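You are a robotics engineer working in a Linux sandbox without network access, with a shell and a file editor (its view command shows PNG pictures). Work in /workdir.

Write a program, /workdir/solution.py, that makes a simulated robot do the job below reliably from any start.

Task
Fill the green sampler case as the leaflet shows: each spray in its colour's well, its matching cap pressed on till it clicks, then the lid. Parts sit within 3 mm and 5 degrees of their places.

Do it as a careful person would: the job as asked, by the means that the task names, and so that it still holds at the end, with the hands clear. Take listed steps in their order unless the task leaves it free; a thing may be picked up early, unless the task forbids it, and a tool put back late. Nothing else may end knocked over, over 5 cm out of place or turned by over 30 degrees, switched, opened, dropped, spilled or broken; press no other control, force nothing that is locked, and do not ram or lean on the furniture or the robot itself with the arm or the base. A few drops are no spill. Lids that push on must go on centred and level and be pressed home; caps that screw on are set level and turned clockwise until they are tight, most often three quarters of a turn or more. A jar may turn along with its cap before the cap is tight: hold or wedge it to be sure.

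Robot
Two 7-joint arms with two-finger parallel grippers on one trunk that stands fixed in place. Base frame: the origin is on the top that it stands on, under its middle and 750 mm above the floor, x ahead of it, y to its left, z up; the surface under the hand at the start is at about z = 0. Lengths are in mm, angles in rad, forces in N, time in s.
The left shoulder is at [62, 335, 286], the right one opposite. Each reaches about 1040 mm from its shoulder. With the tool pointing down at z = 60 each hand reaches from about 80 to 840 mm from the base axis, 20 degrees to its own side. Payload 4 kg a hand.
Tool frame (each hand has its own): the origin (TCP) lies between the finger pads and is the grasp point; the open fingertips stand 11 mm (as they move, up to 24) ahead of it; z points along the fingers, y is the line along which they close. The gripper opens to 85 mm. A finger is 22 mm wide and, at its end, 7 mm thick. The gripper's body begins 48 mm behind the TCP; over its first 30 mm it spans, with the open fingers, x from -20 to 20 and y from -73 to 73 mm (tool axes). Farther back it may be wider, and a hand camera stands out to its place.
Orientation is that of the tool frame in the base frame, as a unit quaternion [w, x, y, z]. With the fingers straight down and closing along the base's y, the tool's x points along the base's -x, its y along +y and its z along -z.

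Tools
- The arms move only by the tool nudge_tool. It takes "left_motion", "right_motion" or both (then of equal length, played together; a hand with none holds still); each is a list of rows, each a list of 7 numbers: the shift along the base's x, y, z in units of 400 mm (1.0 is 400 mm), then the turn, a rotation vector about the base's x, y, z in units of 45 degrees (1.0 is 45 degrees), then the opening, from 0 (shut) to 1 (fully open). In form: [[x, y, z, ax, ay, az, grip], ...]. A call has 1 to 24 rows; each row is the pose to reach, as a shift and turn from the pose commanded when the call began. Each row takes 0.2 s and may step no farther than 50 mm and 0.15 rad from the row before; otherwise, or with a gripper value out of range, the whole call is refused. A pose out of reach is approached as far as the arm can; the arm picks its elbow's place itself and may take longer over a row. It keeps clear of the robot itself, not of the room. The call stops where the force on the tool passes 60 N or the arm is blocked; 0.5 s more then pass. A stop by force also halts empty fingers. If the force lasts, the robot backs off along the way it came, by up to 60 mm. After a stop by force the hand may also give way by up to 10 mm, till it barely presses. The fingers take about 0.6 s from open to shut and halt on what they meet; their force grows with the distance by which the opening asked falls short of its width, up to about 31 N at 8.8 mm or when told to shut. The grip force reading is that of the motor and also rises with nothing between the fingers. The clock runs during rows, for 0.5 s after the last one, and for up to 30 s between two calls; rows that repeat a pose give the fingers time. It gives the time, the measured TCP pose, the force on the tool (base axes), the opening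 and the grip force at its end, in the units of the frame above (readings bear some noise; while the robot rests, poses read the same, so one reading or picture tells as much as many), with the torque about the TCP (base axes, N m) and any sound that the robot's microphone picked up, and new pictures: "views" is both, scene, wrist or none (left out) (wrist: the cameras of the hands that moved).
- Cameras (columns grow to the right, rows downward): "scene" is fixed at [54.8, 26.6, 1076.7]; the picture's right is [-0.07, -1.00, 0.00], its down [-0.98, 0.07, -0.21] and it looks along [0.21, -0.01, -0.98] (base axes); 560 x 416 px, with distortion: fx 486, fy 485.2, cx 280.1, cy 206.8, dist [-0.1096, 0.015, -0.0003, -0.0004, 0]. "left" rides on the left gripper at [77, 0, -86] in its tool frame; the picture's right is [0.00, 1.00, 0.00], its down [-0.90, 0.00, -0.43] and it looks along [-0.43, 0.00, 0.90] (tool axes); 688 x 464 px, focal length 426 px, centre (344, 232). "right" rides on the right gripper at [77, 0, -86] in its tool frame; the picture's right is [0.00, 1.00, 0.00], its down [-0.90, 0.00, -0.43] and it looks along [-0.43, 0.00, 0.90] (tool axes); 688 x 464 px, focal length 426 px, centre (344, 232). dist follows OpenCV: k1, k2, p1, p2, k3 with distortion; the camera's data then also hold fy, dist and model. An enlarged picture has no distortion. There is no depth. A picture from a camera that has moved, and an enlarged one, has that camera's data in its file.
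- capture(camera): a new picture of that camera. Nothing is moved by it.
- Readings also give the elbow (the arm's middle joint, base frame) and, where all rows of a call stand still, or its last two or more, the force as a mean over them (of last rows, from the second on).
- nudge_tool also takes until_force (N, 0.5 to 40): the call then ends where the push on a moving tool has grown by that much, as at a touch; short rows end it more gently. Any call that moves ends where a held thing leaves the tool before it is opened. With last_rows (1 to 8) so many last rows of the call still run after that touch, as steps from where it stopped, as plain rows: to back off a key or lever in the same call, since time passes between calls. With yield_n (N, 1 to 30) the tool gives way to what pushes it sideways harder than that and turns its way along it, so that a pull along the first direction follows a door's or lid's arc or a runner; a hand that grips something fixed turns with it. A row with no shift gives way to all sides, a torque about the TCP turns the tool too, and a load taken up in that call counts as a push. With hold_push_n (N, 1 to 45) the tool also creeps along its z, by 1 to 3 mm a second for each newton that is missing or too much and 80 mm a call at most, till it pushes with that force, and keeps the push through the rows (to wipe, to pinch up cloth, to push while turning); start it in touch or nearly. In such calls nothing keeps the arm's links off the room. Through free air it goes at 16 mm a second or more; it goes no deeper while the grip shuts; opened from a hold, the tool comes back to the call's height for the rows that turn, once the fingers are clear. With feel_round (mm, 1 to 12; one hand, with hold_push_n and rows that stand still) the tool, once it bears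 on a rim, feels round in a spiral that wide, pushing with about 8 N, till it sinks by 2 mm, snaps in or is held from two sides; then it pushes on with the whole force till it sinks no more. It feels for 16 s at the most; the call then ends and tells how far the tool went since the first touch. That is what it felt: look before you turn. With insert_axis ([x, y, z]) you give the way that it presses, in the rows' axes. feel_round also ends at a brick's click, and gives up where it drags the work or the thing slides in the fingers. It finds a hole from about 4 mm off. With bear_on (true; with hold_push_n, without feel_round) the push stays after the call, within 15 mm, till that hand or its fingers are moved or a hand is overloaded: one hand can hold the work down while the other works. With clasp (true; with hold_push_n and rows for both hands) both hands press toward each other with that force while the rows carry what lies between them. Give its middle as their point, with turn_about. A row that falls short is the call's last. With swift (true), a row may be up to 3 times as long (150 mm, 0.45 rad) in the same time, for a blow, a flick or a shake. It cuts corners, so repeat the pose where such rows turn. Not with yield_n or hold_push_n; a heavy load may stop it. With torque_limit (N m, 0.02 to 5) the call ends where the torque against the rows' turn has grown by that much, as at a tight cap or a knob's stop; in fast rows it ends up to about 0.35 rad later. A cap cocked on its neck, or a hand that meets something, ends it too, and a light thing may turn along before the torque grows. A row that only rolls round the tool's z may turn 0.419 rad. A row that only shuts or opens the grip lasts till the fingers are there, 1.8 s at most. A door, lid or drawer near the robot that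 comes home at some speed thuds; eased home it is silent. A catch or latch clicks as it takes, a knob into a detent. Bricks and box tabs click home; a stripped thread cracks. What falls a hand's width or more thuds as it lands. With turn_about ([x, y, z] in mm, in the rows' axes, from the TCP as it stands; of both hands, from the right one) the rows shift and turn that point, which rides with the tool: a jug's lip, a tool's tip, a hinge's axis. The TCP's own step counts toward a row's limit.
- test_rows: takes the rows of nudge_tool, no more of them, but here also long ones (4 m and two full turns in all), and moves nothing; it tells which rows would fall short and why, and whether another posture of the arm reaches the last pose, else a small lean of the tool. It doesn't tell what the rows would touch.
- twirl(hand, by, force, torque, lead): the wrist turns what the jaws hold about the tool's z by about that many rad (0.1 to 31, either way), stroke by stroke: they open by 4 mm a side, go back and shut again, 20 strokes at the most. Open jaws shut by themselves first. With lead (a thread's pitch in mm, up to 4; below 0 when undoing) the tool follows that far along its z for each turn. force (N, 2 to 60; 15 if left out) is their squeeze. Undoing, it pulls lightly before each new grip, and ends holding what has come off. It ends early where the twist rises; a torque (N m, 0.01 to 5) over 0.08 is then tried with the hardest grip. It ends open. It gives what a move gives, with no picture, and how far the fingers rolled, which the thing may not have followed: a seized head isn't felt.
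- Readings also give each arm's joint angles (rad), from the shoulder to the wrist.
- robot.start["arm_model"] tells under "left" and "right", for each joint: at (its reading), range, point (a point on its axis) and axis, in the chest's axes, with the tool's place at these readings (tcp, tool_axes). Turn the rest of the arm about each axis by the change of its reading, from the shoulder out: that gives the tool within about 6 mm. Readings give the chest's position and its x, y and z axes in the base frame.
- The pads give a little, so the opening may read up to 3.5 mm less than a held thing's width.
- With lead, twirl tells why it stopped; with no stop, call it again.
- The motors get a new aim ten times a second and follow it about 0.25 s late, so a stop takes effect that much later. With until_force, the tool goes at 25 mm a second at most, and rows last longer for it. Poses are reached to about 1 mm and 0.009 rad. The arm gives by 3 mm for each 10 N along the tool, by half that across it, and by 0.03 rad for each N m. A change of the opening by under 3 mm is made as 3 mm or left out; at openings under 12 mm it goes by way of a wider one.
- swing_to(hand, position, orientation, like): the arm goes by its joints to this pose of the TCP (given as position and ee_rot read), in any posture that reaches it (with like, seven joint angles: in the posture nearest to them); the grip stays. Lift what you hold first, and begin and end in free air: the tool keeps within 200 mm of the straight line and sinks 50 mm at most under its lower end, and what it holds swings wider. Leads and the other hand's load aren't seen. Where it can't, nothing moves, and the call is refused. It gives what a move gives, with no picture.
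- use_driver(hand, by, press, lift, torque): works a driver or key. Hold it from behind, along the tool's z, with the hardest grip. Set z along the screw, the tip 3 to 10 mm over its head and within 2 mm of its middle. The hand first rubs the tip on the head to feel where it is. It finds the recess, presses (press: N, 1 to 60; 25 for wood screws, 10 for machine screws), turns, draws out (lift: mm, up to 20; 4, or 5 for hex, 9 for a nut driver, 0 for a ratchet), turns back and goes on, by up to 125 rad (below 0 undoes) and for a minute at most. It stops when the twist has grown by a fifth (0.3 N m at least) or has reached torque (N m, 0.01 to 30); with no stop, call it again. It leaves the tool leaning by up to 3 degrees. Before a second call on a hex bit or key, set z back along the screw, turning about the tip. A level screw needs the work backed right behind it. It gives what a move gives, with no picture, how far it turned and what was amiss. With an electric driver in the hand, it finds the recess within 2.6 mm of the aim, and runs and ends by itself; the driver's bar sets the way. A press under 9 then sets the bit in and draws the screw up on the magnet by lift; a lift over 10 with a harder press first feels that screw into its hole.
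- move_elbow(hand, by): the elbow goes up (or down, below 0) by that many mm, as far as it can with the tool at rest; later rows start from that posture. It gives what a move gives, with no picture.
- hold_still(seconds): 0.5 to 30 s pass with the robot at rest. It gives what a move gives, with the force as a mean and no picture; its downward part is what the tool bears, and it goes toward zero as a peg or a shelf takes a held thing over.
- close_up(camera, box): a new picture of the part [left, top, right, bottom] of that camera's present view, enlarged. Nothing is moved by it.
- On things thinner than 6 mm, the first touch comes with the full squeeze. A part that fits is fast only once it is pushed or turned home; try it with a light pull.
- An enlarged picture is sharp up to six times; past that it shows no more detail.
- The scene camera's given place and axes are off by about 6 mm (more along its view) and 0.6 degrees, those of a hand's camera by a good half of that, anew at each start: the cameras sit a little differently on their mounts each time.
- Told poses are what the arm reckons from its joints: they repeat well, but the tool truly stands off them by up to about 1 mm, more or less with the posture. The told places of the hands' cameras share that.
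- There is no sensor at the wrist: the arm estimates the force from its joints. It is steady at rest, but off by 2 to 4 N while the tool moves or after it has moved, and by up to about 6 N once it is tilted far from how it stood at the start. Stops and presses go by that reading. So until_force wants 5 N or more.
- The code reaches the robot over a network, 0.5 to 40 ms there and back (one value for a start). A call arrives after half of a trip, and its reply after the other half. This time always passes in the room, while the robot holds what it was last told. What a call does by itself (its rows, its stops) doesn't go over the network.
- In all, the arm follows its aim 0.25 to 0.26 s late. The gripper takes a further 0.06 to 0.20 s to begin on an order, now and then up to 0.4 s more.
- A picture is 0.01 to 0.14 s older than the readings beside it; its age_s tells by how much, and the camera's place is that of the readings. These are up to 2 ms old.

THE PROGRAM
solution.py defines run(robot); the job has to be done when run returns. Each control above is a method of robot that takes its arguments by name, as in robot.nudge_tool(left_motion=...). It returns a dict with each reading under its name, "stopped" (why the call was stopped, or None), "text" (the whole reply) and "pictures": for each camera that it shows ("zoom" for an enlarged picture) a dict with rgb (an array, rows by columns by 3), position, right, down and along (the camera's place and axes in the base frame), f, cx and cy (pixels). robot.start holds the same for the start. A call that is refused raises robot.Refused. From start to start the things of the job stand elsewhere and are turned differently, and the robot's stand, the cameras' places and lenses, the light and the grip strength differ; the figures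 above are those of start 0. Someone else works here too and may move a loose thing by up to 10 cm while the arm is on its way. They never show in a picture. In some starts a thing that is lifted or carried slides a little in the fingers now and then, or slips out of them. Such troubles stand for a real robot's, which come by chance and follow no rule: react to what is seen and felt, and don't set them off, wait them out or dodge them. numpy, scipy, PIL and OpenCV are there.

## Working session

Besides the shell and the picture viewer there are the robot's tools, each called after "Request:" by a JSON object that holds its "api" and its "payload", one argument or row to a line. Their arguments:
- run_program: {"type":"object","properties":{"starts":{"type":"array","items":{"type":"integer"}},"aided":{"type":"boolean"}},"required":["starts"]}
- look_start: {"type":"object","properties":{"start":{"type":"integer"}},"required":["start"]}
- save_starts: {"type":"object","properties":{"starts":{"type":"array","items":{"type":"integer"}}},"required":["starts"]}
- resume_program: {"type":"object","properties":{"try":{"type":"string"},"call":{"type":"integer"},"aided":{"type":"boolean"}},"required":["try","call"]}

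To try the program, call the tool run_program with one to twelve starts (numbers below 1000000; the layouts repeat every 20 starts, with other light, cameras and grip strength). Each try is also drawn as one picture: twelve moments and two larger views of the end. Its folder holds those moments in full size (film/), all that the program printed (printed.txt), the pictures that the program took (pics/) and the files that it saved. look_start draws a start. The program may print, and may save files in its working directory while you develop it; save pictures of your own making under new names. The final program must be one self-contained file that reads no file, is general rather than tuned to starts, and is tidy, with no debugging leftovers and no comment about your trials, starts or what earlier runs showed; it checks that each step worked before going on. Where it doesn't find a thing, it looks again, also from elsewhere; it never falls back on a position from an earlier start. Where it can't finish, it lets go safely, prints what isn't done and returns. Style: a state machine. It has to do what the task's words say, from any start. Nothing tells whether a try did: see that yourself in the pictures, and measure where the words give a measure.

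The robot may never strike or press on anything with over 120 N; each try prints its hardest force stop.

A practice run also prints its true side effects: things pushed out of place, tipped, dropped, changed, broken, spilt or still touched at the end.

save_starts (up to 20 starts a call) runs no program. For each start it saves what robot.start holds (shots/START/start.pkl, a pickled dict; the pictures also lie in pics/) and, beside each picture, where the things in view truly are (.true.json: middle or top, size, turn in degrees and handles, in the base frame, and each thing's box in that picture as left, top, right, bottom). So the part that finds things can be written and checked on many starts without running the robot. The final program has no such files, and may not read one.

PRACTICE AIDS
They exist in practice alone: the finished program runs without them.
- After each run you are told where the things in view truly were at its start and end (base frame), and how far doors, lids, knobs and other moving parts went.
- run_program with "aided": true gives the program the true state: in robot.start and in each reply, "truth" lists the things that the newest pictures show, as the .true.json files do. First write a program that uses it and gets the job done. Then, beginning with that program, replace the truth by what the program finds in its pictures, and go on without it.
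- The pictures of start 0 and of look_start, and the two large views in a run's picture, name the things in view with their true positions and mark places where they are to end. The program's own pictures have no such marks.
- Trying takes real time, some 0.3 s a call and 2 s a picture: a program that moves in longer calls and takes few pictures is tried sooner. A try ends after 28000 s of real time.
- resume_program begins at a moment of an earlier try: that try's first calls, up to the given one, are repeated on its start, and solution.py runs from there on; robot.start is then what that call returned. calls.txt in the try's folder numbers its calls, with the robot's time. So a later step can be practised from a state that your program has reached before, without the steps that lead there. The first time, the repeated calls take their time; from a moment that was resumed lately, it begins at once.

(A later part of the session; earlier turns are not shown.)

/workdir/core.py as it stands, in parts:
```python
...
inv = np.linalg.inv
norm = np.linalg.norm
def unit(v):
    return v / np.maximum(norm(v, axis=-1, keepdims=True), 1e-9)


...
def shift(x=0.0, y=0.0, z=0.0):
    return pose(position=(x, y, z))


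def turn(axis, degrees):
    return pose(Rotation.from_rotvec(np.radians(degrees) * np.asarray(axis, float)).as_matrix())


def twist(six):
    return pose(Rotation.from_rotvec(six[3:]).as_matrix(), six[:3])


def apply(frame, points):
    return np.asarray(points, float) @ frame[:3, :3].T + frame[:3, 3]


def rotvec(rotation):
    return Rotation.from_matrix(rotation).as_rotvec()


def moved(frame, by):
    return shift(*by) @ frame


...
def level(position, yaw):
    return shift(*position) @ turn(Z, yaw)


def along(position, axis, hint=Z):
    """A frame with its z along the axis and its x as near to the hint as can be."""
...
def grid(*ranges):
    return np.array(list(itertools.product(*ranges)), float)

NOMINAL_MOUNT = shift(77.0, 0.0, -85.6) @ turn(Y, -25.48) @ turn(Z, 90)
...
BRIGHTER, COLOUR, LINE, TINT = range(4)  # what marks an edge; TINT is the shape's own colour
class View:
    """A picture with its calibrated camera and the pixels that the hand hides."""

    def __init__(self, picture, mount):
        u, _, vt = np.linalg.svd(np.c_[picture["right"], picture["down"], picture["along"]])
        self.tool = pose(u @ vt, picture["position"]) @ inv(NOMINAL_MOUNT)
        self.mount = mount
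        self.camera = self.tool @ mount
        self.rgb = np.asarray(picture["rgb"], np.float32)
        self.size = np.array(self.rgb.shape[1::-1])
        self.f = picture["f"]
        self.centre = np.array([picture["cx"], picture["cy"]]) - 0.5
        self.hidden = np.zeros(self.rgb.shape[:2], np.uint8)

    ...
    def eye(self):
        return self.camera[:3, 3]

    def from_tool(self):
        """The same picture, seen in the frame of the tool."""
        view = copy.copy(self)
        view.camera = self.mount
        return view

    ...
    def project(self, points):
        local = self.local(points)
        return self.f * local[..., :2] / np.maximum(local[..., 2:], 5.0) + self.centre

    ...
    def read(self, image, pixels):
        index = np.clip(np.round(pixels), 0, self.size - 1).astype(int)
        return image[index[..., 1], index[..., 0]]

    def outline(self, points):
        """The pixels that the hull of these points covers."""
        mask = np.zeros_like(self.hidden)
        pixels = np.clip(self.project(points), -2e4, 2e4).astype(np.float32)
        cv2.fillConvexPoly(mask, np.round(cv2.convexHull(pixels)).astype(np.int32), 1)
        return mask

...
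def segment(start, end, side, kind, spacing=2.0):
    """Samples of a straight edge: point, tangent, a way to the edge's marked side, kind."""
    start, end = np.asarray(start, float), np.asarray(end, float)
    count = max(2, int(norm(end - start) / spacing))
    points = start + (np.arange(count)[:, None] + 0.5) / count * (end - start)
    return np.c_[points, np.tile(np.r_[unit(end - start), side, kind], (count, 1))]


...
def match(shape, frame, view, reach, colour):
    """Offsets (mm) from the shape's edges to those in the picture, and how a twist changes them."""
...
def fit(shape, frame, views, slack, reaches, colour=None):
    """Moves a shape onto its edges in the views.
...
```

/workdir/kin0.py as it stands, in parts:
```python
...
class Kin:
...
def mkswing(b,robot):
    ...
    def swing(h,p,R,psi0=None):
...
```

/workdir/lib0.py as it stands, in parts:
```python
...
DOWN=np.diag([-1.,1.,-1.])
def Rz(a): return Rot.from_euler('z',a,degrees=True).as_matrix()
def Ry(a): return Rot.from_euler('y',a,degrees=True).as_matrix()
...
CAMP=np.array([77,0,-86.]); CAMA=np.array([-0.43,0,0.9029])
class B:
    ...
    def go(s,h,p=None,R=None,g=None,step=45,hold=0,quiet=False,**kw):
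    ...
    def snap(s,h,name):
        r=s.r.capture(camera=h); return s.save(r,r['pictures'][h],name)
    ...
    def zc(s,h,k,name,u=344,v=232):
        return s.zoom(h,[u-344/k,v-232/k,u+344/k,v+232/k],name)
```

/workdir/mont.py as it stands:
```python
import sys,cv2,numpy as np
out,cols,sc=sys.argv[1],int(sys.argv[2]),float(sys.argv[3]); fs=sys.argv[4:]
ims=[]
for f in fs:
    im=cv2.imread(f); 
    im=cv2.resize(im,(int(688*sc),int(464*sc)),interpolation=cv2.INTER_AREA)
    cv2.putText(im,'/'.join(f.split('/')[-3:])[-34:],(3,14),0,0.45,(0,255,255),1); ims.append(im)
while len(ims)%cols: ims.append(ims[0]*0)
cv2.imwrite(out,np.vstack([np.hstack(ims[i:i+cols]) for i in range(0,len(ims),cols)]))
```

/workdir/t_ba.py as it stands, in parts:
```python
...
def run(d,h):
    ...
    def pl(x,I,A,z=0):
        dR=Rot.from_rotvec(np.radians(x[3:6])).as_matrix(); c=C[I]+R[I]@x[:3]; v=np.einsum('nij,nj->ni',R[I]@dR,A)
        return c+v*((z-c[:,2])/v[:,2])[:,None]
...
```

View /workdir/my/a.png

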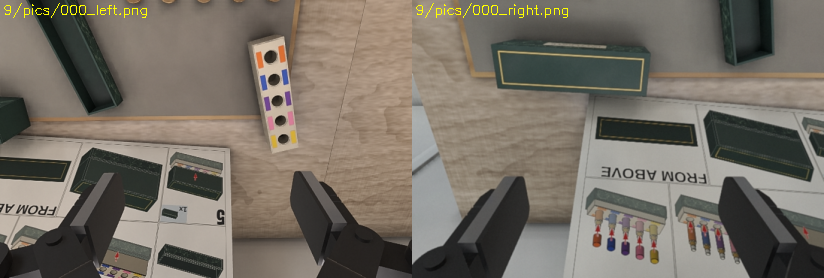

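```bash
cd /workdir; cat > dbg.py <<'EOF'
import pickle,cv2,numpy as np
def load(f): return pickle.load(open(f,'rb'))
def draw(view,items,k=1,gamma=1.0):
    "items: (shape, frame, bgr)"
    from core import apply,inv
    im=(255*(view.rgb[...,::-1]/255)**gamma).astype(np.uint8)
    im[view.hidden>0]=(im[view.hidden>0]*0.6+np.array([60,0,60])).astype(np.uint8)
    im=cv2.resize(im,None,fx=k,fy=k,interpolation=cv2.INTER_CUBIC)
    for shape,T,col in items:
        e=shape(apply(inv(T),view.eye)); 
        for u,v in (view.project(apply(T,e[:,:3]))+.5)*k-.5:
            if abs(u)<1e4 and abs(v)<1e4: cv2.circle(im,(int(round(u*16)),int(round(v*16))),12,col,-1,cv2.LINE_AA,4)
    return im
def tile(ims,cols,out):
    h=max(i.shape[0] for i in ims); w=max(i.shape[1] for i in ims)
    ims=[cv2.copyMakeBorder(i,0,h-i.shape[0],0,w-i.shape[1],0) for i in ims]
    while len(ims)%cols: ims.append(ims[0]*0)
    cv2.imwrite(out,np.vstack([np.hstack(ims[i:i+cols]) for i in range(0,len(ims),cols)]))
EOF
cat > t_fing.py <<'EOF'
from core import *
from dbg import *
np.set_printoptions(precision=2,suppress=True,linewidth=150)
BA={(0,'left'):[-1.36,-2.95,0.98,0.1,0.11,0.29],(0,'right'):[2.77,0.6,-1.68,0.1,-0.22,0.22],(1,'left'):[-0.85,0.21,0.68,-0.31,0.13,-0.16],(1,'right'):[2.69,3.91,1.94,0.27,0.08,-0.19],
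(5,'left'):[0.38,2.3,-8.62,0.14,0.28,0.02],(5,'right'):[-0.17,-0.23,1.4,0,-0.52,0.29],(8,'left'):[0.41,1.65,4.78,-0.07,-0.07,-0.17],(8,'right'):[-2.28,-1.69,4.36,-0.31,0.01,-0.35]}
D=np.array([-11,11,10.3,44.1,49.7,-26.5]);g=42.6
def edge(i,D,s):
    return [segment((D[0],s*g,-12),(D[0],s*g,6),-X,BRIGHTER,1),segment((-7,s*g,D[1]),(7,s*g,D[1]),Z,BRIGHTER,1),segment((10,s*43.2,D[2]),(10,s*49,D[2]),Z,COLOUR,.7),
    segment((11,s*D[3],-25),(11,s*D[3],6),s*Y,BRIGHTER,1),segment((11,s*D[4],-25),(11,s*D[4],-2),-s*Y,BRIGHTER,1),segment((11,s*44.8,D[5]),(11,s*49,D[5]),Z,COLOUR,.5)][i]
dirs=[-X,Z,Z,Y,-Y,Z]
V={};T={}
for (s,h),x in BA.items():
    M=NOMINAL_MOUNT@twist(np.r_[x[:3],np.radians(x[3:])])
    V[s,h]=[View(load(f'runs/005_start{s}/{h}{i}.pkl'),M).from_tool() for i in range(5)]; T[s,h]=np.eye(4)
for it in range(6):
    for i in range(6):
        o=[]
        for k in V:
            for sg in (1,-1):
                d=np.vstack([match(lambda e:edge(i,D,sg),T[k],v,1.5 if it<2 else .6,None) for v in V[k]]); d=d[d[:,7]>.5]
                ax=np.abs(dirs[i])*(sg if i in(3,4) else 1)
                if len(d): o.append(np.median(d[:,6]/(d[:,:3]@ax)))
        D[i]+=np.median(o)
    sh=lambda e:np.vstack([edge(i,D,s) for i in range(6) for s in(1,-1)])
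    o=[]
    for k in V:
        T[k],share,n=fit(sh,np.eye(4),V[k],[3,3,3]+[.01 if it<5 else 1]*3,[2,1,.6,.6]); o.append(np.r_[T[k][:3,3],np.degrees(rotvec(T[k][:3,:3])),share])
    print(D)
    if it>=4: print(np.array(o))
tile([draw(V[k][3],[(sh,T[k],(0,0,255))],2,.6)[560:,150:1250] for k in list(V)[:2]],1,'my/a.png')
EOF
python3 t_fing.py
```

```text
[-10.75  11.69   9.79  44.14  49.24 -25.73]
[-10.82  11.65   9.75  44.15  49.24 -25.73]
[-10.83  11.64   9.73  44.15  49.24 -25.74]
[-10.83  11.63   9.72  44.15  49.24 -25.75]
[-10.83  11.62   9.71  44.15  49.24 -25.75]
[[ 0.57  0.19 -0.68  0.   -0.   -0.    0.97]
 [-0.5  -0.3   1.5  -0.    0.    0.    0.98]
 [-0.01 -0.14  0.51  0.   -0.   -0.    1.  ]
 [-0.46  0.15  0.64  0.    0.    0.    0.99]
 [ 0.96  0.43 -4.43 -0.    0.    0.    0.92]
 [-0.4  -0.13  0.11 -0.    0.    0.    0.96]
 [-0.04 -0.08 -0.01 -0.   -0.    0.    1.  ]
 [ 1.04  0.36 -1.32  0.   -0.   -0.    0.99]]
[-10.83  11.61   9.7   44.15  49.24 -25.76]
[[ 0.56  0.17 -0.67  0.01 -0.06 -0.07  0.97]
 [-0.48 -0.28  1.55 -0.05  0.07  0.07  0.99]
 [-0.01 -0.14  0.52  0.01 -0.01  0.    1.  ]
 [-0.45  0.16  0.67  0.04  0.08  0.06  0.99]
 [ 0.97  0.51 -4.64 -0.14  0.08  0.15  0.97]
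 [-0.38 -0.06  0.26 -0.03  0.08  0.17  0.98]
 [-0.05 -0.06 -0.   -0.03 -0.05  0.05  1.  ]
 [ 1.02  0.31 -1.3   0.08 -0.08 -0.1   0.99]]
```

```bash
cd /workdir; cat > t_joint.py <<'EOF'
from core import *
from dbg import *
from scipy.optimize import least_squares
np.set_printoptions(precision=2,suppress=True,linewidth=170)
D=np.array([-10.83,11.62,9.71,44.15,49.24,-25.75]);g=42.6
def edge(i,D,s):
    return [segment((D[0],s*g,-12),(D[0],s*g,6),-X,BRIGHTER,1),segment((-7,s*g,D[1]),(7,s*g,D[1]),Z,BRIGHTER,1),segment((10,s*43.2,D[2]),(10,s*49,D[2]),Z,COLOUR,.7),
    segment((11,s*D[3],-25),(11,s*D[3],6),s*Y,BRIGHTER,1),segment((11,s*D[4],-25),(11,s*D[4],-2),-s*Y,BRIGHTER,1),segment((11,s*44.8,D[5]),(11,s*49,D[5]),Z,COLOUR,.5)][i]
E=np.vstack([edge(i,D,s) for i in range(6) for s in(1,-1)]); sh=lambda e:E
sift=cv2.SIFT_create(4000,contrastThreshold=0.008,enable_precise_upscale=True)
def feats(v):
    K=np.array([[v.f,0,v.centre[0]],[0,v.f,v.centre[1]],[0,0,1]]); H=K@v.camera[:3,:3].T@np.c_[X,Y,np.array([0,-500,0])-v.eye]
    g=v.rgb.mean(2).astype(np.uint8); ok=np.ones_like(g); ok[280:,:230]=0; ok[280:,460:]=0
    w=lambda a,i:cv2.warpPerspective(a,H,(750,1100),flags=i|cv2.WARP_INVERSE_MAP)
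    k,de=sift.detectAndCompute(w(g,2),cv2.erode(w(ok,0),np.ones((11,11)))); xy=np.array([a.pt for a in k]); q=np.c_[xy,np.ones(len(xy))]@H.T
    return xy,(q[:,:2]/q[:,2:]-v.centre)/v.f,de
import sys
for s in (0,1,5,8):
  for h in ('left','right'):
    V=[View(load(f'runs/005_start{s}/{h}{i}.pkl'),NOMINAL_MOUNT) for i in range(5)]; F=[feats(v) for v in V]
    I,J,A,B=[],[],[],[]
    for i,j in itertools.combinations(range(5),2):
        for a,b in cv2.BFMatcher().knnMatch(F[i][2],F[j][2],k=2):
            if a.distance<0.75*b.distance and norm(F[i][0][a.queryIdx]-F[j][0][a.trainIdx])<25: I.append(i);J.append(j);A.append(F[i][1][a.queryIdx]);B.append(F[j][1][a.trainIdx])
    I,J,A,B=map(np.array,(I,J,A,B)); C=np.array([v.camera for v in V]); Tl=np.array([v.tool for v in V])
    def pl(x,I,A):
        M=NOMINAL_MOUNT@twist(np.r_[x[:3],np.radians(x[3:6])]); P=np.array([t@twist(np.r_[d[:3],np.radians(d[3:])])@M for t,d in zip(Tl,x[8:].reshape(5,6))])[I]
        a=A/(1+x[6]/100); a=a*(1-x[7]/100*(a**2).sum(1,keepdims=True)); v=np.einsum('nij,nj->ni',P[:,:3,:3],np.c_[a,np.ones(len(a))]); c=P[:,:3,3]
        return c-v*(c[:,2]/v[:,2])[:,None]
    def f(x,sc):
        r=(pl(x,I,A)-pl(x,J,B))[:,:2]; n=norm(r,axis=1,keepdims=True)+1e-9; r=r/n*np.sqrt(np.log1p((n/sc)**2))
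        return np.r_[r.ravel(),(x[8:].reshape(5,6)/[.2,.2,.2,.03,.03,.03]).ravel()]
    x=np.zeros(38)
    for sc in (3,1,.4): x=least_squares(f,x,args=(sc,),max_nfev=12).x
    r=(pl(x,I,A)-pl(x,J,B))[:,:2]; inl=norm(r,axis=1)<1.5
    M=NOMINAL_MOUNT@twist(np.r_[x[:3],np.radians(x[3:6])]); L=[]
    for v in V: v.mount=M; v.f*=1+x[6]/100; L.append(v.from_tool())
    T,share,n=fit(sh,np.eye(4),L,[3,3,3,1,1,1],[2,1,.6,.6])
    print(s,h[0],x[:8],'%.2f'%r[inl].std(),'|',np.r_[T[:3,3],np.degrees(rotvec(T[:3,:3])),share])
EOF
time python3 t_joint.py
```

```text
0 l [-1.93 -3.41  1.16  0.12  0.17  0.32  0.39  0.25] 0.41 | [ 0.76 -0.31  0.05 -0.06 -0.01 -0.07  0.97]
0 r [ 2.83 -0.17 -2.14  0.01 -0.21  0.19  0.17  0.05] 0.39 | [ 0.19 -0.18  1.5  -0.04 -0.01  0.04  0.99]
1 l [-0.71 -0.38 -0.36 -0.35  0.1  -0.21  0.32  0.24] 0.33 | [ 0.77 -0.02  0.06  0.06 -0.03 -0.03  1.  ]
1 r [ 2.41  3.31  1.7   0.19  0.11 -0.13  0.07  0.02] 0.28 | [ 0.05 -0.08  0.66 -0.01  0.01  0.09  0.99]
5 l [-0.27  0.77 -3.72  0.06  0.47 -0.36 -0.14 -0.04] 0.34 | [ 0.19  0.45  0.19 -0.14 -0.01 -0.26  0.97]
5 r [-0.01 -1.09  0.54 -0.09 -0.51  0.21  0.34  0.21] 0.42 | [0.49 0.17 0.03 0.   0.01 0.1  0.97]
8 l [ 0.32  1.12  3.23 -0.1  -0.06 -0.25  0.6   0.25] 0.45 | [ 0.8  -0.08 -0.71 -0.   -0.05 -0.02  1.  ]
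8 r [-2.34 -1.2   4.99 -0.23 -0.02 -0.28  0.06  0.03] 0.30 | [ 0.39  0.14 -0.8   0.08  0.   -0.03  0.99]
real	0m23.014s
user	0m30.216s
sys	0m1.530s
```

```bash
cd /workdir; cat lib0.py kin0.py > solution.py; cat >> solution.py <<'EOF'
def run(robot):
    np.set_printoptions(precision=2,suppress=True,linewidth=150)
    b=B(robot); swing=mkswing(b,robot)
    def look(h,t,dist,yaw,pitch,k,name):
        R=Rz(yaw)@Ry(25.5-pitch)@DOWN; p=np.array(t,float)-R@CAMA*dist-R@CAMP
        c=b.cmd[h]; b.go(h,[c[0][0],c[0][1],260],quiet=True); swing(h,[p[0],p[1],260],R); b.go(h,p,hold=5,quiet=True); b.zc(h,k,name); b.snap(h,name+'_w')
    b.go('left',[420,400,350],quiet=True); b.go('right',[400,-400,350],quiet=True)
    look('left',[469,359,55],230,140,0,1.8,'ins')
    look('left',[469,359,20],280,140,60,2,'ins2')
    look('left',[500,400,10],280,-129,65,5,'ins3')
    look('left',[275,250,45],230,180,65,3,'spr')
    look('left',[275,154,65],230,140,70,6,'spr2')
    look('left',[284,73,41],220,108,0,1.7,'case')
    look('left',[330,88,30],220,18,40,4,'case2')
    b.go('left',[330,400,350],quiet=True)
    look('right',[417,-188,79],230,180,0,1.7,'lid')
    look('right',[417,-188,50],280,170,35,1.7,'lid2')
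    look('right',[175,-137,9],200,104,0,6,'cap')
    look('right',[175,-137,9],200,104,55,6,'cap2')
EOF
```

```text
(no output)
```

Request:
{"api": "run_program", "payload": {
  "starts": [0]
}}

```text
start 0: the program crashed; ended at 34 s after 13 calls; force stops 0; side effects: none; picture: runs/006_start0/film.png
truly, at the start (base frame, mm): sampler case middle [284.0, 73.0, 25.0], turned -162.0 degrees; foam insert middle [469.0, 359.0, 32.0], turned -129.0 degrees; sampler lid middle [417.0, -188.0, 44.0], turned -90.0 degrees; yellow sample spray middle [275.0, 202.0, 44.0], turned -90.0 degrees; pink sample spray middle [274.0, 346.0, 44.0], turned -90.0 degrees; purple sample spray middle [275.0, 154.0, 44.0], turned -90.0 degrees; blue sample spray middle [274.0, 298.0, 44.0], turned -90.0 degrees; orange sample spray middle [275.0, 250.0, 44.0], turned -90.0 degrees; yellow spray cap middle [361.0, -80.0, 18.0], turned -169.0 degrees; pink spray cap middle [226.0, -283.0, 18.0], turned 167.0 degrees; purple spray cap middle [175.0, -137.0, 8.0], turned -166.0 degrees; blue spray cap middle [364.0, -289.0, 18.0], turned -174.0 degrees; orange spray cap middle [177.0, -55.0, 9.0], turned 172.0 degrees; sampler leaflet middle [622.0, 0.0, 133.0], turned -87.0 degrees; sampler kit board middle [333.0, 46.0, 11.0], turned -90.0 degrees
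truly, at the end (base frame, mm): sampler case middle [284.0, 73.0, 25.0], turned -162.0 degrees; foam insert middle [469.0, 359.0, 32.0], turned -129.0 degrees; sampler lid middle [417.0, -188.0, 44.0], turned -90.0 degrees; yellow sample spray middle [275.0, 202.0, 44.0], turned -90.0 degrees; pink sample spray middle [274.0, 346.0, 44.0], turned -90.0 degrees; purple sample spray middle [275.0, 154.0, 44.0], turned -90.0 degrees; blue sample spray middle [274.0, 298.0, 44.0], turned -90.0 degrees; orange sample spray middle [275.0, 250.0, 44.0], turned -90.0 degrees; yellow spray cap middle [361.0, -80.0, 18.0], turned -169.0 degrees; pink spray cap middle [226.0, -283.0, 18.0], turned 167.0 degrees; purple spray cap middle [175.0, -137.0, 8.0], turned -166.0 degrees; blue spray cap middle [364.0, -289.0, 18.0], turned -174.0 degrees; orange spray cap middle [177.0, -55.0, 9.0], turned 172.0 degrees; sampler leaflet middle [622.0, 0.0, 133.0], turned -87.0 degrees; sampler kit board middle [333.0, 46.0, 11.0], turned -90.0 degrees
swing left [np.float64(568.7776210110825), np.float64(275.2766350098542), 260] [ 0.19  1.   -0.3   0.59  0.48  2.14  0.42] -> [ 0.26  0.87  0.19  0.8  -2.95 -1.93 -2.27] err [-2.68 45.82  4.3 ] stopped (left hand): the arm was blocked (hand on something outside); the commanded pose is now the measured one
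Traceback (most recent call last):
  File "solution.py", line 100, in run
    look('left',[500,400,10],280,-129,65,5,'ins3')
    ~~~~^^^^^^^^^^^^^^^^^^^^^^^^^^^^^^^^^^^^^^^^^^
  File "solution.py", line 96, in look
    c=b.cmd[h]; b.go(h,[c[0][0],c[0][1],260],quiet=True); swing(h,[p[0],p[1],260],R); b.go(h,p,hold=5,quiet=True); b.zc(h,k,name); b.snap(h,name+'_w')
                                                          ~~~~~^^^^^^^^^^^^^^^^^^^^^
  File "solution.py", line 83, in swing
    c=np.abs(ps-np.radians(psi0))*2+10*np.maximum(0,0.4-m)+(Q[:,1]<0)*2+(Q[:,5]<0)*2+0.2*np.abs(Q-q0).max(1); q=Q[np.argmin(c)]
                                                                                                                  ~~~~~~~~~^^^
ValueError: attempt to get argmin of an empty sequence
```

```bash
cd /workdir/runs/006_start0; python3 ../../mont.py ../../my/a.png 3 0.9 ins.png ins2.png ins3.png spr.png spr2.png case.png case2.png lid.png lid2.png cap.png cap2.png
```

```text
[ WARN:0@0.040] global loadsave.cpp:275 findDecoder imread_('ins3.png'): can't open/read file: check file path/integrity
Traceback (most recent call last):
  File "/workdir/runs/006_start0/../../mont.py", line 6, in <module>
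    im=cv2.resize(im,(int(688*sc),int(464*sc)),interpolation=cv2.INTER_AREA)
cv2.error: OpenCV(4.12.0) /io/opencv/modules/imgproc/src/resize.cpp:4208: error: (-215:Assertion failed) !ssize.empty() in function 'resize'
```

View /workdir/my/a.png

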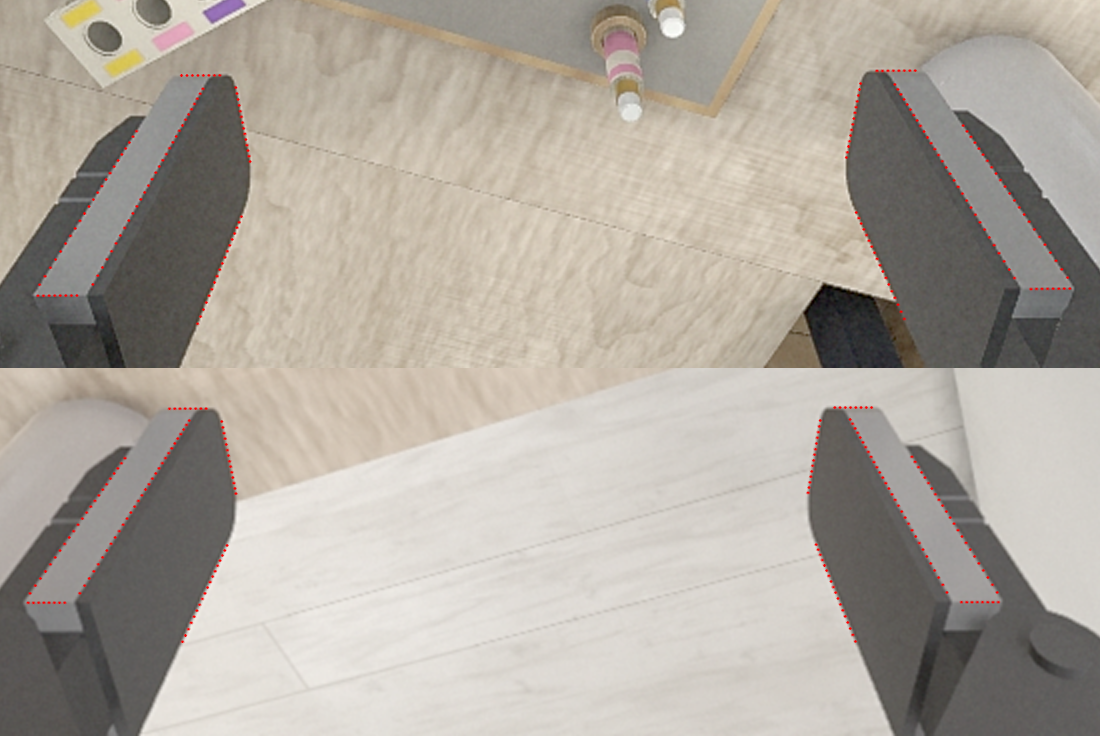

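```bash
cd /workdir; cat > src/b_parts.py <<'EOF'

# --------------------------------------------------------------------------- the hand and the parts

NOMINAL_MOUNT = shift(77.0, 0.0, -85.6) @ turn(Y, -25.48) @ turn(Z, 90)
DOWN = turn(Y, 180)
OPEN = 85.0

COLOURS = ("yellow", "pink", "purple", "blue", "orange")
BOARD = np.array([680.0, 265.0, 9.0])
CASE = np.array([178.0, 50.0, 32.0])
INSERT = np.array([171.0, 43.0, 46.0])
LID = np.array([178.0, 50.0, 70.0])


def fingertip(gap):
    """How far the fingertips stand ahead of the TCP."""
    return 11.4 + 54.0 * (np.sqrt(1 - ((gap / 2 - 5.1) / 57.15) ** 2) - 0.755)


def hand_hulls(gap):
    """Corner points of the convex pieces of both fingers, in the tool frame."""
    tip, y = fingertip(gap), gap / 2
    pad = [(x, y + t, z) for t in (0, 7) for x, z in
           ((11, tip - 38), (11, tip - 3), (10, tip - 1), (8, tip), (-8, tip), (-10, tip - 1), (-11, tip - 3), (-11, tip - 38))]
    back = [(x, y + t, tip + z) for x in (-7.5, 7.5) for t, z in ((7, -5), (11, -5), (14, -12), (15, -42), (0, -42))]
    links = [(x, b, c) for x in (-16, 16) for b, c in
             ((y + 1, tip - 42), (y + 27, tip - 42), (66 + gap / 11, -70), (66 + gap / 11, -92), (6, -92))]
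    return [np.array(piece, float) * (1, s, 1) for piece in (pad, back, links) for s in (1, -1)]


def hand_balls(gap):
    """The hand as balls (x, y, z, radius) in the tool frame; fine ones at the fingertips."""
    tip, y = fingertip(gap), gap / 2
    rim = [(x, tip - 1) for x in (-7.5, -4, 0, 4, 7.5)] + [(x, tip - z) for x, z in ((-9.3, 1.7), (9.3, 1.7))]
    rim += [(x, tip - z) for x in (-10, 10) for z in (3.5, 7, 11, 15, 20, 25, 31, 37)]
    balls = [(x, y + t, z, 1.0) for x, z in rim for t in (1, 3.5, 6)]
    balls += [(x, y + 4, tip - z, 4.0) for x in (-4, 4) for z in (6, 14, 22, 30)]
    balls += [(x, y + 10, tip - z, 4.0) for x in (-4, 4) for z in (10, 16, 22, 28, 34)]
    for s in np.linspace(0, 1, 5):
        balls += [(x, (y + 18) * (1 - s) + (57 + gap / 11) * s, (tip - 49) * (1 - s) - 78 * s, 9.0) for x in (-7, 7)]
        balls += [(x, (y + 8) * (1 - s) + 14 * s, (tip - 46) * (1 - s) - 78 * s, 8.0) for x in (-12, 12)]
    balls += [(0, 14, -68, 20), (0, 28, -90, 22), (-42, 8, -101, 16), (-42, 8, -116, 16), (86, 6, -104, 19),
              (55, 0, -120, 10), (66, 28, -158, 21), (66, 0, -158, 21)]
    balls = np.array(balls, float)
    wrist = [(0, 0, -z, 41) for z in (122, 150, 180, 210, 240)] + [(0, 0, -z, 52) for z in (275, 310)]
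    return np.vstack([balls, balls * (1, -1, 1, 1), wrist])


class Solid:
    """A box or a cylinder about the middle of a frame, for keeping clear of."""

    def __init__(self, frame, size, round_=False):
        self.frame, self.half, self.round = frame, np.asarray(size, float) / 2, round_

    def distance(self, points):
        local = np.abs((points - self.frame[:3, 3]) @ self.frame[:3, :3])
        if self.round:
            over = np.stack([np.hypot(local[..., 0], local[..., 1]), local[..., 2]], -1) - self.half[1:]
        else:
            over = local - self.half
        return norm(np.maximum(over, 0), axis=-1) + np.minimum(over.max(-1), 0)

    def corners(self):
        if self.round:
            ring = np.linspace(0, 2 * np.pi, 24, endpoint=False)
            local = np.array([(np.cos(a), np.sin(a), z) for a in ring for z in (-1, 1)])
        else:
            local = grid((-1, 1), (-1, 1), (-1, 1))
        return apply(self.frame, local * self.half)

    def balls(self):
        radius = min(self.half.min(), 8.0)
        spans = [np.linspace(radius - h, h - radius, 1 + int(np.ceil(2 * (h - radius) / 12))) for h in self.half]
        points = apply(self.frame, grid(*spans))
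        return np.c_[points, np.full(len(points), radius)]


def clearance(balls, frames, solids):
    """For each frame, the least distance of the balls, given in that frame, from the solids."""
    frames = np.reshape(frames, (-1, 4, 4))
    points = balls[:, :3] @ frames[:, :3, :3].transpose(0, 2, 1) + frames[:, None, :3, 3]
    least = np.full(len(frames), 60.0)
    middle = balls[:, :3].mean(0)
    spread = norm(balls[:, :3] - middle, axis=1).max() + balls[:, 3].max()
    centres = frames[:, :3, :3] @ middle + frames[:, :3, 3]
    for solid in solids:
        near = solid.distance(centres) - spread < least
        if near.any():
            least[near] = np.minimum(least[near], (solid.distance(points[near]) - balls[:, 3]).min(1))
    return least


TABLE = Solid(shift(0, 0, -100), (4000, 4000, 200))
FIXTURES = [Solid(shift(830, 0, 500), (200, 4000, 2000)),       # the wall behind the table
            Solid(shift(0, 0, 550), (110, 110, 1100), True),    # the trunk
            Solid(shift(0, 0, 115), (200, 70, 60)),
            Solid(shift(60, 330, 170), (98, 98, 340), True),    # the bases of the arms
            Solid(shift(60, -330, 170), (98, 98, 340), True)]

EOF
cat > src/e_arm.py <<'EOF'

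# --------------------------------------------------------------------------- the arms


class Trouble(Exception):
    """A step did not go as planned; the job takes stock and tries again."""


class Kinematics:
    """A shoulder-elbow-wrist model of one arm, for choosing postures and checking ways."""

    def __init__(self, model, chest, outward):
        points = np.array(model["point"] + [model["tcp"]], float)
        axes, tool = unit(np.array(model["axis"], float)), np.array(model["tool_axes"], float).T
        for i, at in enumerate(model["at"]):
            back = Rotation.from_rotvec(-at * axes[i]).as_matrix()
            points[i + 1:] = (points[i + 1:] - points[i]) @ back.T + points[i]
            axes[i + 1:], tool = axes[i + 1:] @ back.T, back @ tool
        self.shoulder = points[1] + chest
        self.lengths = np.diff(points[[1, 3, 5, 7], 2])
        self.signs, self.tool = np.sign(axes.sum(1)), tool
        self.limits = np.array(model["range"], float)
        self.swivels = np.radians(outward * np.arange(-40, 70.1, 2.0))
        self.liked = np.radians(outward * 15)

    def forward(self, joints):
        """The elbow, the wrist and the tool's pose."""
        frame, places = shift(*self.shoulder), []
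        for i, value in enumerate(np.degrees(joints * self.signs)):
            frame = frame @ turn(Y if i % 2 else Z, value)
            if i in (2, 4, 6):
                frame = frame @ shift(z=self.lengths[i // 2 - 1])
                places.append(frame[:3, 3])
        return places[0], places[1], frame @ pose(self.tool)

    @staticmethod
    def euler(m):
        first, last = np.arctan2(m[:, 1, 2], m[:, 0, 2]), np.arctan2(m[:, 2, 1], -m[:, 2, 0])
        bend = np.arccos(np.clip(m[:, 2, 2], -1, 1))
        return np.c_[first, bend, last], np.c_[first - np.copysign(np.pi, first), -bend, last - np.copysign(np.pi, last)]

    def solutions(self, target):
        """Joint angles for a pose over all elbow places, and how awkward each is."""
        upper, fore, hand = self.lengths
        reach = target[:3, 3] - hand * target[:3, 2] - self.shoulder
        span = norm(reach)
        bend = (span ** 2 - upper ** 2 - fore ** 2) / (2 * upper * fore)
        if abs(bend) >= 1:
            return np.zeros((1, 7)), np.array([np.inf])
        way = reach / span
        up = unit(Z - way * way[2])
        out = (span ** 2 + upper ** 2 - fore ** 2) / (2 * span)
        elbows = out * way + np.sqrt(upper ** 2 - out ** 2) * (
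            np.outer(np.cos(self.swivels), up) + np.outer(np.sin(self.swivels), np.cross(up, way)))
        z_upper, z_fore = elbows / upper, (reach - elbows) / fore
        hinge = unit(np.cross(z_upper, z_fore))
        upper_axes, fore_axes = (np.stack([np.cross(hinge, z), hinge, z], 2) for z in (z_upper, z_fore))
        wrist_axes = fore_axes.transpose(0, 2, 1) @ target[:3, :3] @ self.tool.T
        joints = np.vstack([np.c_[a, np.full(len(a), np.arccos(bend)), b]
                            for a in self.euler(upper_axes) for b in self.euler(wrist_axes)]) * self.signs
        return joints, self.awkward(joints) + np.tile(np.abs(self.swivels - self.liked), 4)

    def awkward(self, joints):
        spare = np.minimum(joints - self.limits[:, 0], self.limits[:, 1] - joints)
        spare = spare - (0.25, 0.25, 0.25, 0.08, 0.25, 0.15, 0.25)
        cost = 4 * np.maximum(0.25 - spare, 0).sum(-1) + 3 * np.maximum(0.4 - np.abs(joints[..., 5]), 0)
        return np.where(spare.min(-1) > 0, cost, np.inf)

    def posture(self, target, near=None):
        """The most comfortable joint angles for a pose, and their cost (inf if there are none)."""
        joints, cost = self.solutions(target)
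        cost = cost + 0.5 * (joints[:, 1] < 0) + 0.5 * (joints[:, 5] < 0)
        if near is not None:
            cost = cost + 0.15 * np.abs(joints - near).max(1)
        best = np.argmin(cost)
        return joints[best], cost[best]

    def trace(self, joints, frames):
        """The postures that the arm passes when it follows these poses, or None if it can't."""
        passed = []
        for frame in frames:
            options, cost = self.solutions(frame)
            best = np.argmin(norm(options - joints, axis=1))
            if not np.isfinite(cost[best]) or np.abs(options[best] - joints).max() > 0.5:
                return None
            joints = options[best]
            passed.append(joints)
        return passed

    def link_balls(self, joints):
        elbow, wrist, _ = self.forward(joints)
        points = np.vstack([np.linspace(self.shoulder, elbow, 8)[3:], np.linspace(elbow, wrist, 7)[1:]])
        return np.c_[points, np.full(len(points), 52.0)]


def between(start, end, stride=40.0, degrees=7.0):
    """Poses in even steps after the start, up to the end."""
    way, spin = end[:3, 3] - start[:3, 3], rotvec(end[:3, :3] @ start[:3, :3].T)
    count = max(1, int(np.ceil(max(norm(way) / stride, np.degrees(norm(spin)) / degrees))))
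    return [pose(Rotation.from_rotvec(spin * s).as_matrix() @ start[:3, :3], start[:3, 3] + way * s)
            for s in np.arange(1, count + 1) / count]


def through(waypoints, **pace):
    return [frame for a, b in zip(waypoints, waypoints[1:]) for frame in between(a, b, **pace)]


def raised(frame, z):
    return moved(frame, Z * max(0.0, z - frame[2, 3]))


class Link:
    """The robot and its latest readings."""

    def __init__(self, robot):
        self.robot, self.readings = robot, dict(robot.start)

    def call(self, control, **arguments):
        try:
            reply = getattr(self.robot, control)(**arguments)
        except self.robot.Refused as refusal:
            raise Trouble(f"{control} was refused: {refusal}") from None
        self.readings.update(reply)
        return reply


class Arm:
    """One arm: its moves, its fingers and its camera."""

    def __init__(self, link, name):
        self.link, self.name = link, name
        self.side = 1 if name == "left" else -1
        start = link.robot.start
        self.model = Kinematics(start["arm_model"][name], np.array(start["chest position"]), self.side)
        self.aim, self.opening = self.pose, OPEN
        self.mount = self.told_mount = NOMINAL_MOUNT
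        self.load = []  # what the fingers hold, as solids in the tool frame

    def reading(self, key):
        return np.array(self.link.readings[f"{self.name}_{key}"], float)

    @property
    def pose(self):
        return pose(Rotation.from_quat(np.roll(self.reading("ee_rot"), -1)).as_matrix(), self.reading("position"))

    @property
    def joints(self):
        return self.reading("joint angles")

    @property
    def gap(self):
        return float(self.reading("finger_gap"))

    def solids(self):
        """The arm as it stands, for the other one to keep clear of."""
        elbow, wrist, _ = self.model.forward(self.joints)
        links = [(self.model.shoulder, elbow, 104), (elbow, wrist, 104), (wrist, self.pose[:3, 3], 190)]
        return [Solid(along((a + b) / 2, b - a), (d, d, norm(b - a) + 80), True) for a, b, d in links]

    # ---- moves

    def follow(self, frames, settle=0, free=True, **options):
        """Plays poses as rows. After a free move the aim is drawn toward what the arm reads."""
        frames = list(frames) + [frames[-1]] * settle
        while frames:
            batch, frames = frames[:24], frames[24:]
            rows = [[*((f[:3, 3] - self.aim[:3, 3]) / 400), *(rotvec(f[:3, :3] @ self.aim[:3, :3].T) / (np.pi / 4)),
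                     self.opening / OPEN] for f in batch]
            reply = self.link.call("nudge_tool", **{self.name + "_motion": np.array(rows).tolist()}, **options)
            self.aim = batch[-1]
            off = inv(self.aim) @ self.pose
            short = free and (norm(off[:3, 3]) > 4 or norm(rotvec(off[:3, :3])) > 0.04)
            if reply["stopped"] or short:
                self.aim = self.pose
                if free:
                    raise Trouble(f"the {self.name} arm stopped short ({reply['stopped'] or 'out of reach'})")
                return reply
        if free and settle:
            self.aim = self.aim @ twist(0.3 * np.r_[off[:3, 3], rotvec(off[:3, :3])])
        return reply

    def line(self, target, stride=40.0, settle=2, **options):
        return self.follow(between(self.aim, target, stride), settle, **options)

    def set_opening(self, opening, rows=1):
        self.opening = float(np.clip(opening, 0, OPEN))
        return self.follow([self.aim] * rows, free=False)

    def swing(self, target, joints):
        reply = self.link.call("swing_to", hand=self.name, position=target[:3, 3].tolist(), like=joints.tolist(),
                               orientation=np.roll(Rotation.from_matrix(target[:3, :3]).as_quat(), 1).tolist())
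        self.aim = target
        if reply["stopped"] or norm(self.pose[:3, 3] - target[:3, 3]) > 4:
            self.aim = self.pose
            raise Trouble(f"the {self.name} arm's swing stopped short ({reply['stopped']})")

    def balls(self):
        return np.vstack([hand_balls(self.gap)] + [solid.balls() for solid in self.load])

    def keeps_clear(self, frames, postures, solids, margin):
        """Whether a way keeps the margin; near its ends, as much as the ends do."""
        gaps = clearance(self.balls(), frames, solids)
        places = np.array(frames)[:, :3, 3]
        needed = np.full(len(frames), float(margin))
        for end in (0, -1):
            needed = np.minimum(needed, gaps[end] - 0.5 + 0.2 * norm(places - places[end], axis=1))
        links = np.vstack([self.model.link_balls(joints) for joints in postures[::2]])
        return np.all(gaps >= needed) and clearance(links, np.eye(4), solids)[0] > 5

    def straight_way(self, waypoints, solids, joints):
        """The posture at the end of a way by rows, or None if it is not free."""
        postures = self.model.trace(joints, through(waypoints, stride=25, degrees=6))
        fine = [waypoints[0]] + through(waypoints, stride=12, degrees=4)
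        return postures[-1] if postures and self.keeps_clear(fine, postures, solids, 14) else None

    def travel(self, target, solids):
        """Takes the tool to a pose by the lowest way that keeps clear of the solids."""
        start, kin = self.aim, self.model
        best = kin.posture(target)[1]
        if not np.isfinite(best):
            raise Trouble(f"a pose is out of the {self.name} arm's reach")
        for height in (0, 130, 180, 240, 320):
            a, b = raised(start, height), raised(target, height)
            half = between(a, b, 1e4, 1e4)[0] if height == 0 else None
            for way in self.routes(start, a, b, target):
                end = self.straight_way(way, solids, self.joints)
                if end is not None:
                    options, cost = kin.solutions(target)
                    if cost[np.argmin(norm(options - end, axis=1))] < best + 0.6:
                        return self.follow(through(way), settle=3)
        for height in (180, 260, 340, 420):
            a, b = raised(start, height), raised(target, height)
            for a, b in ((a, b), (self.drawn_in(a), self.drawn_in(b))):
                if self.swing_way(start, a, b, target, solids):
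                    return None
        raise Trouble(f"the {self.name} arm finds no free way")

    @staticmethod
    def routes(start, a, b, target):
        """The way over a and b that turns the short way round, then the one that rolls the long way."""
        yield [start, a, b, target]
        spin = rotvec(b[:3, :3] @ a[:3, :3].T)
        if abs(spin[2]) > 1.5:
            middle = pose(Rotation.from_rotvec(spin / 2).as_matrix() @ a[:3, :3], (a[:3, 3] + b[:3, 3]) / 2)
            yield [start, a, middle @ turn(Z, 180), b, target]

    def drawn_in(self, frame):
        """The same pose, over the open middle of this arm's side."""
        return pose(frame[:3, :3], (320, 230 * self.side, frame[2, 3]))

    def swing_way(self, start, a, b, target, solids):
        """Goes by rows to a, by the joints to b and by rows to the target, if all that is free."""
        kin = self.model
        first, last = [start, raised(start, a[2, 3]), a], [b, raised(target, b[2, 3]), target]
        at_a = self.joints if np.allclose(start, a) else self.straight_way(first, solids, self.joints)
        at_b = self.straight_way(last[::-1], solids, kin.posture(target, self.joints)[0])
        if at_a is None or at_b is None:
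            return False
        postures = np.linspace(at_a, at_b, 3 + int(np.abs(at_a - at_b).max() / 0.06))
        frames = np.array([kin.forward(joints)[2] for joints in postures])
        chord = np.linspace(a[:3, 3], b[:3, 3], len(frames))
        if (norm(frames[:, :3, 3] - chord, axis=1).max() > 180 or frames[:, 2, 3].min() < chord[:, 2].min() - 40
                or clearance(self.balls(), frames, solids).min() < 35 or not self.keeps_clear(frames, postures, solids, 0)):
            return False
        if not np.allclose(start, a):
            self.follow(through(first))
        self.swing(b, at_b)
        self.follow(through(last), settle=3)
        return True

    # ---- the camera

    def look(self, at=None, span=None):
        """A picture; with a point and a span (mm), an enlarged one of that much around the point."""
        box = None
        if at is not None:
            camera = self.pose @ self.mount
            local = apply(inv(camera), at)
            whole = self.link.robot.start["pictures"][self.name]
            size = np.array(whole["rgb"].shape[1::-1], float)
            half = size / 2 * max(whole["f"] * span / max(local[2], 1) / size[1], 1 / 6)
            if local[2] > 30 and half[1] < size[1] / 2:
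                middle = np.clip(whole["f"] * local[:2] / local[2] + size / 2, half, size - half)
                box = np.r_[middle - half, middle + half].tolist()
        if box:
            picture = self.link.call("close_up", camera=self.name, box=box)["pictures"]["zoom"]
        else:
            picture = self.link.call("capture", camera=self.name)["pictures"][self.name]
        view = View(picture, self.told_mount, self.mount)
        self.hide_fingers(view)
        return view

    def hide_fingers(self, view):
        in_tool = view.from_tool()
        for hull in hand_hulls(self.gap):
            view.hidden |= in_tool.outline(hull)
        view.hidden = cv2.dilate(view.hidden, np.ones((3, 3), np.uint8), iterations=int(1 + view.f / 426))

EOF
python3 - <<'EOF'
import re
s=open('/workdir/src/c_fit.py').read()
s=s.replace('''    def __init__(self, picture, mount):
        u, _, vt = np.linalg.svd(np.c_[picture["right"], picture["down"], picture["along"]])
        self.tool = pose(u @ vt, picture["position"]) @ inv(NOMINAL_MOUNT)''','''    def __init__(self, picture, told_mount, mount):
        u, _, vt = np.linalg.svd(np.c_[picture["right"], picture["down"], picture["along"]])
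        self.tool = pose(u @ vt, picture["position"]) @ inv(told_mount)''')
open('/workdir/src/c_fit.py','w').write(s)
s=open('/workdir/src/e_arm.py').read()
s=s.replace("            half = between(a, b, 1e4, 1e4)[0] if height == 0 else None\n","")
open('/workdir/src/e_arm.py','w').write(s)
EOF
cat > src/d_see.py <<'EOF'

# --------------------------------------------------------------------------- the parts in pictures


def finger_edges(_eye):
    """The edges of the two open pads, in the tool frame."""
    return np.vstack([edge for s in (1, -1) for edge in (
        segment((-10.4, s * 42.6, -12), (-10.4, s * 42.6, 6), -X, BRIGHTER, 1),
        segment((-7, s * 42.6, 11.7), (7, s * 42.6, 11.7), Z, BRIGHTER, 1),
        segment((10.45, s * 43.2, 9.8), (10.45, s * 49, 9.8), Z, COLOUR, 0.7),
        segment((11.45, s * 44.15, -25), (11.45, s * 44.15, 6), s * Y, BRIGHTER, 1),
        segment((11.45, s * 49.24, -25), (11.45, s * 49.24, -2), -s * Y, BRIGHTER, 1),
        segment((11.45, s * 44.8, -25.65), (11.45, s * 49, -25.65), Z, COLOUR, 0.5))])


def calibrate(views):
    """Where a camera truly sits on its hand, from pictures with open fingers; None if unsure."""
    views = [view.from_tool() for view in views]
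    for view in views:
        view.hidden = np.zeros_like(view.hidden)
    grey = cv2.GaussianBlur(np.mean([np.log(view.rgb.mean(2) + 20) for view in views], 0), (0, 0), 2.0)
    edges = finger_edges(None)
    edges = edges[edges[:, 9] == BRIGHTER][::3]
    view, best = views[0], np.zeros(3)
    for spread, step in ((np.array([9, 9, 24]), 1.5), (np.array([2, 2, 3]), 0.5)):
        shifts = best + grid(*(np.arange(-s, s + 0.1, step) for s in spread))
        tried = edges[:, :3] + shifts @ view.mount[:3, :3].T[:, :].reshape(3, 3)[None][0][None].squeeze(0)[:, None] \
            if False else edges[:, :3] + (shifts @ view.mount[:3, :3].T)[:, None]
        bright, dark = (view.read(grey, view.project(tried + s * edges[:, 6:9])) for s in (1.2, -1.2))
        best = shifts[np.argmax(np.clip(bright - dark, -0.3, 0.3).mean(1))]
    seen, share, _ = fit(finger_edges, shift(*(view.mount[:3, :3] @ best)), views, (9, 9, 9, 0.5, 0.5, 0.5),
                         (1.5, 1, 0.6, 0.6))
    return inv(seen) @ view.mount if share > 0.7 else None

EOF
python3 - <<'EOF'
s=open('/workdir/src/d_see.py').read()
a=s.index("        tried = "); b=s.index("        bright, dark")
s=s[:a]+"        tried = edges[:, :3] + (shifts @ view.mount[:3, :3].T)[:, None]\n"+s[b:]
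open('/workdir/src/d_see.py','w').write(s)
EOF
cat > build.sh <<'EOF'
#!/bin/sh
cd /workdir; cat src/[a-e]_*.py > core.py; if [ -n "$1" ]; then cat core.py "$@" > solution.py; fi; python3 -m py_compile core.py solution.py
EOF
chmod +x build.sh; ./build.sh; python3 - <<'EOF'
from core import *
from dbg import *
import time
np.set_printoptions(precision=2,suppress=True,linewidth=170)
for s in range(20):
    d=load(f'shots/{s}/start.pkl'); o=[]
    for h in ('left','right'):
        M=calibrate([View(d['pictures'][h],NOMINAL_MOUNT,NOMINAL_MOUNT)])
        if M is None: o.append(None); continue
        e=inv(NOMINAL_MOUNT)@M; o.append(np.r_[e[:3,3],np.degrees(rotvec(e[:3,:3]))])
    print(s,*o)
EOF
```

```text
0 [-1.48 -3.15  1.72  0.11  0.09  0.34] [ 2.99  0.28 -3.34  0.06 -0.22  0.13]
1 [-0.75  0.05  0.1  -0.26  0.16 -0.17] [ 2.47  3.14  1.1   0.16  0.11 -0.2 ]
2 [-6.39  0.71  1.29  0.35  0.07  0.06] [ 2.52 -0.78 -1.58 -0.24 -0.   -0.19]
3 [ 3.55 -1.59  2.98 -0.18  0.26 -0.29] [-2.28 -1.24  4.22  0.07 -0.29 -0.4 ]
4 [ 0.04  2.48  6.37  0.2   0.22 -0.26] [-1.42 -0.26 -0.13  0.06  0.04 -0.02]
5 [-0.11  0.57 -4.04  0.06  0.21 -0.18] [-0.34 -0.98  0.93 -0.03 -0.45  0.12]
6 [ 0.17 -2.91  6.75 -0.03 -0.21 -0.31] [ 2.17  3.9  11.4  -0.35 -0.04 -0.17]
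7 [ 0.55 -1.3   7.08 -0.02  0.11 -0.11] [ 1.07 -3.76 -2.78  0.05  0.37 -0.13]
8 [ 0.36  1.23  4.66 -0.03 -0.03 -0.25] [-2.55 -1.65  5.83 -0.24  0.02 -0.21]
9 [-0.64  2.99 -8.07 -0.09  0.04  0.57] [-3.07  3.19  8.56 -0.11  0.18 -0.08]
10 [-1.57 -0.7  -0.24  0.1   0.12  0.19] [ 0.62 -2.15 -4.52  0.15  0.37  0.2 ]
11 [ 2.83 -2.18  3.85  0.03  0.05 -0.12] [ 0.41 -1.6   6.43  0.08  0.15 -0.02]
12 [-0.84 -1.03  1.22  0.27 -0.09  0.02] [ 6.15 -0.68  3.67 -0.18 -0.09  0.21]
13 [-1.9   1.4   4.08  0.08  0.16 -0.21] [ 2.31  0.13 -0.43  0.02  0.04  0.36]
14 [ 0.63  0.63 -0.91  0.2   0.26  0.17] [-0.55 -3.39  5.6  -0.2  -0.02 -0.3 ]
15 [ 2.03 -0.09 -4.28  0.03 -0.11 -0.18] [ 2.2   0.81  3.06 -0.11 -0.19 -0.14]
16 [ 0.66  3.98 -2.07  0.1   0.31 -0.12] [ 1.65 -3.76  5.89  0.08  0.05 -0.25]
17 [ 1.18 -0.01  5.96  0.53  0.15  0.04] [ 3.26 -0.55 -8.01  0.11 -0.07  0.03]
18 [-5.11 -0.71 -1.55 -0.2  -0.25 -0.27] [-0.53  0.26  5.08 -0.23 -0.01  0.35]
19 [ 2.31  1.07  6.74  0.03 -0.14  0.47] [ 0.25 -1.16  2.34  0.02  0.06 -0.06]
```

```bash
cd /workdir; cat > x_meas.py <<'EOF'
import pickle
def run(robot):
    np.set_printoptions(precision=2,suppress=True,linewidth=150)
    link=Link(robot); A={h:Arm(link,h) for h in ('left','right')}
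    world=[TABLE]+FIXTURES+[Solid(level(t['centre'],t['yaw']),t['size']) for t in robot.start['truth']]
    for h,a in A.items():
        a.line(raised(a.aim,340)); a.mount=calibrate([a.look(),View(robot.start['pictures'][h],NOMINAL_MOUNT,NOMINAL_MOUNT)])
    def sol(a): return world+[s for b in A.values() if b is not a for s in b.solids()]
    def look(h,t,dist,yaw,pitch,span,name):
        a=A[h]; R=turn(Z,yaw)@turn(Y,25.5-pitch)@DOWN; cam=R@a.mount; T=moved(R,np.array(t)-cam[:3,2]*dist-cam[:3,3])
        t0=link.readings['time']
        try: a.travel(T,sol(a))
        except Trouble as e: print(name,e); return
        v=a.look(t,span); pickle.dump(v,open(name+'.pkl','wb')); cv2.imwrite(name+'.png',v.rgb[...,::-1]); print(name,round(link.readings['time']-t0,1),a.joints)
    A['right'].travel(level((330,-480,330),180)@DOWN,sol(A['right']))
    look('left',[469,359,55],230,140,0,130,'ins')
    look('left',[469,359,20],280,140+180,55,130,'ins2')
    look('left',[500,400,20],280,-60,55,60,'ins3')
    look('left',[275,250,45],230,-20,45,90,'spr')
    look('left',[275,346,45],250,-90-30,75,80,'spr1')
    look('left',[275,346,65],250,-90-30,80,30,'spr2')
    look('left',[284,73,41],220,108,0,130,'case')
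    look('left',[330,88,30],220,18,40,60,'case2')
    a=A['left']; a.travel(level((400,200,60),150)@DOWN,sol(a))
    for g in (0,17,43,85):
        a.set_opening(g,4); a.line(level((400,200,9+fingertip(g)+5),150)@DOWN)
        r=a.line(moved(a.aim,-12*Z),stride=1,settle=0,free=False,until_force=6); print(g,a.gap,'tip',a.pose[2,3]-9,fingertip(g),a.reading('force'),r['stopped']); a.line(moved(a.aim,20*Z)); 
    a.travel(level((330,480,330),180)@DOWN,sol(a))
    look('right',[417,-188,79],230,180,0,130,'lid')
    look('right',[417,-188,50],280,150,35,130,'lid2')
    look('right',[175,-137,9],200,104,0,30,'cap')
    look('right',[175,-137,9],200,104,55,30,'cap2')
    look('right',[175,-137,9],200,104+180,55,30,'cap3')
EOF
./build.sh x_meas.py
```

```text
(no output)
```

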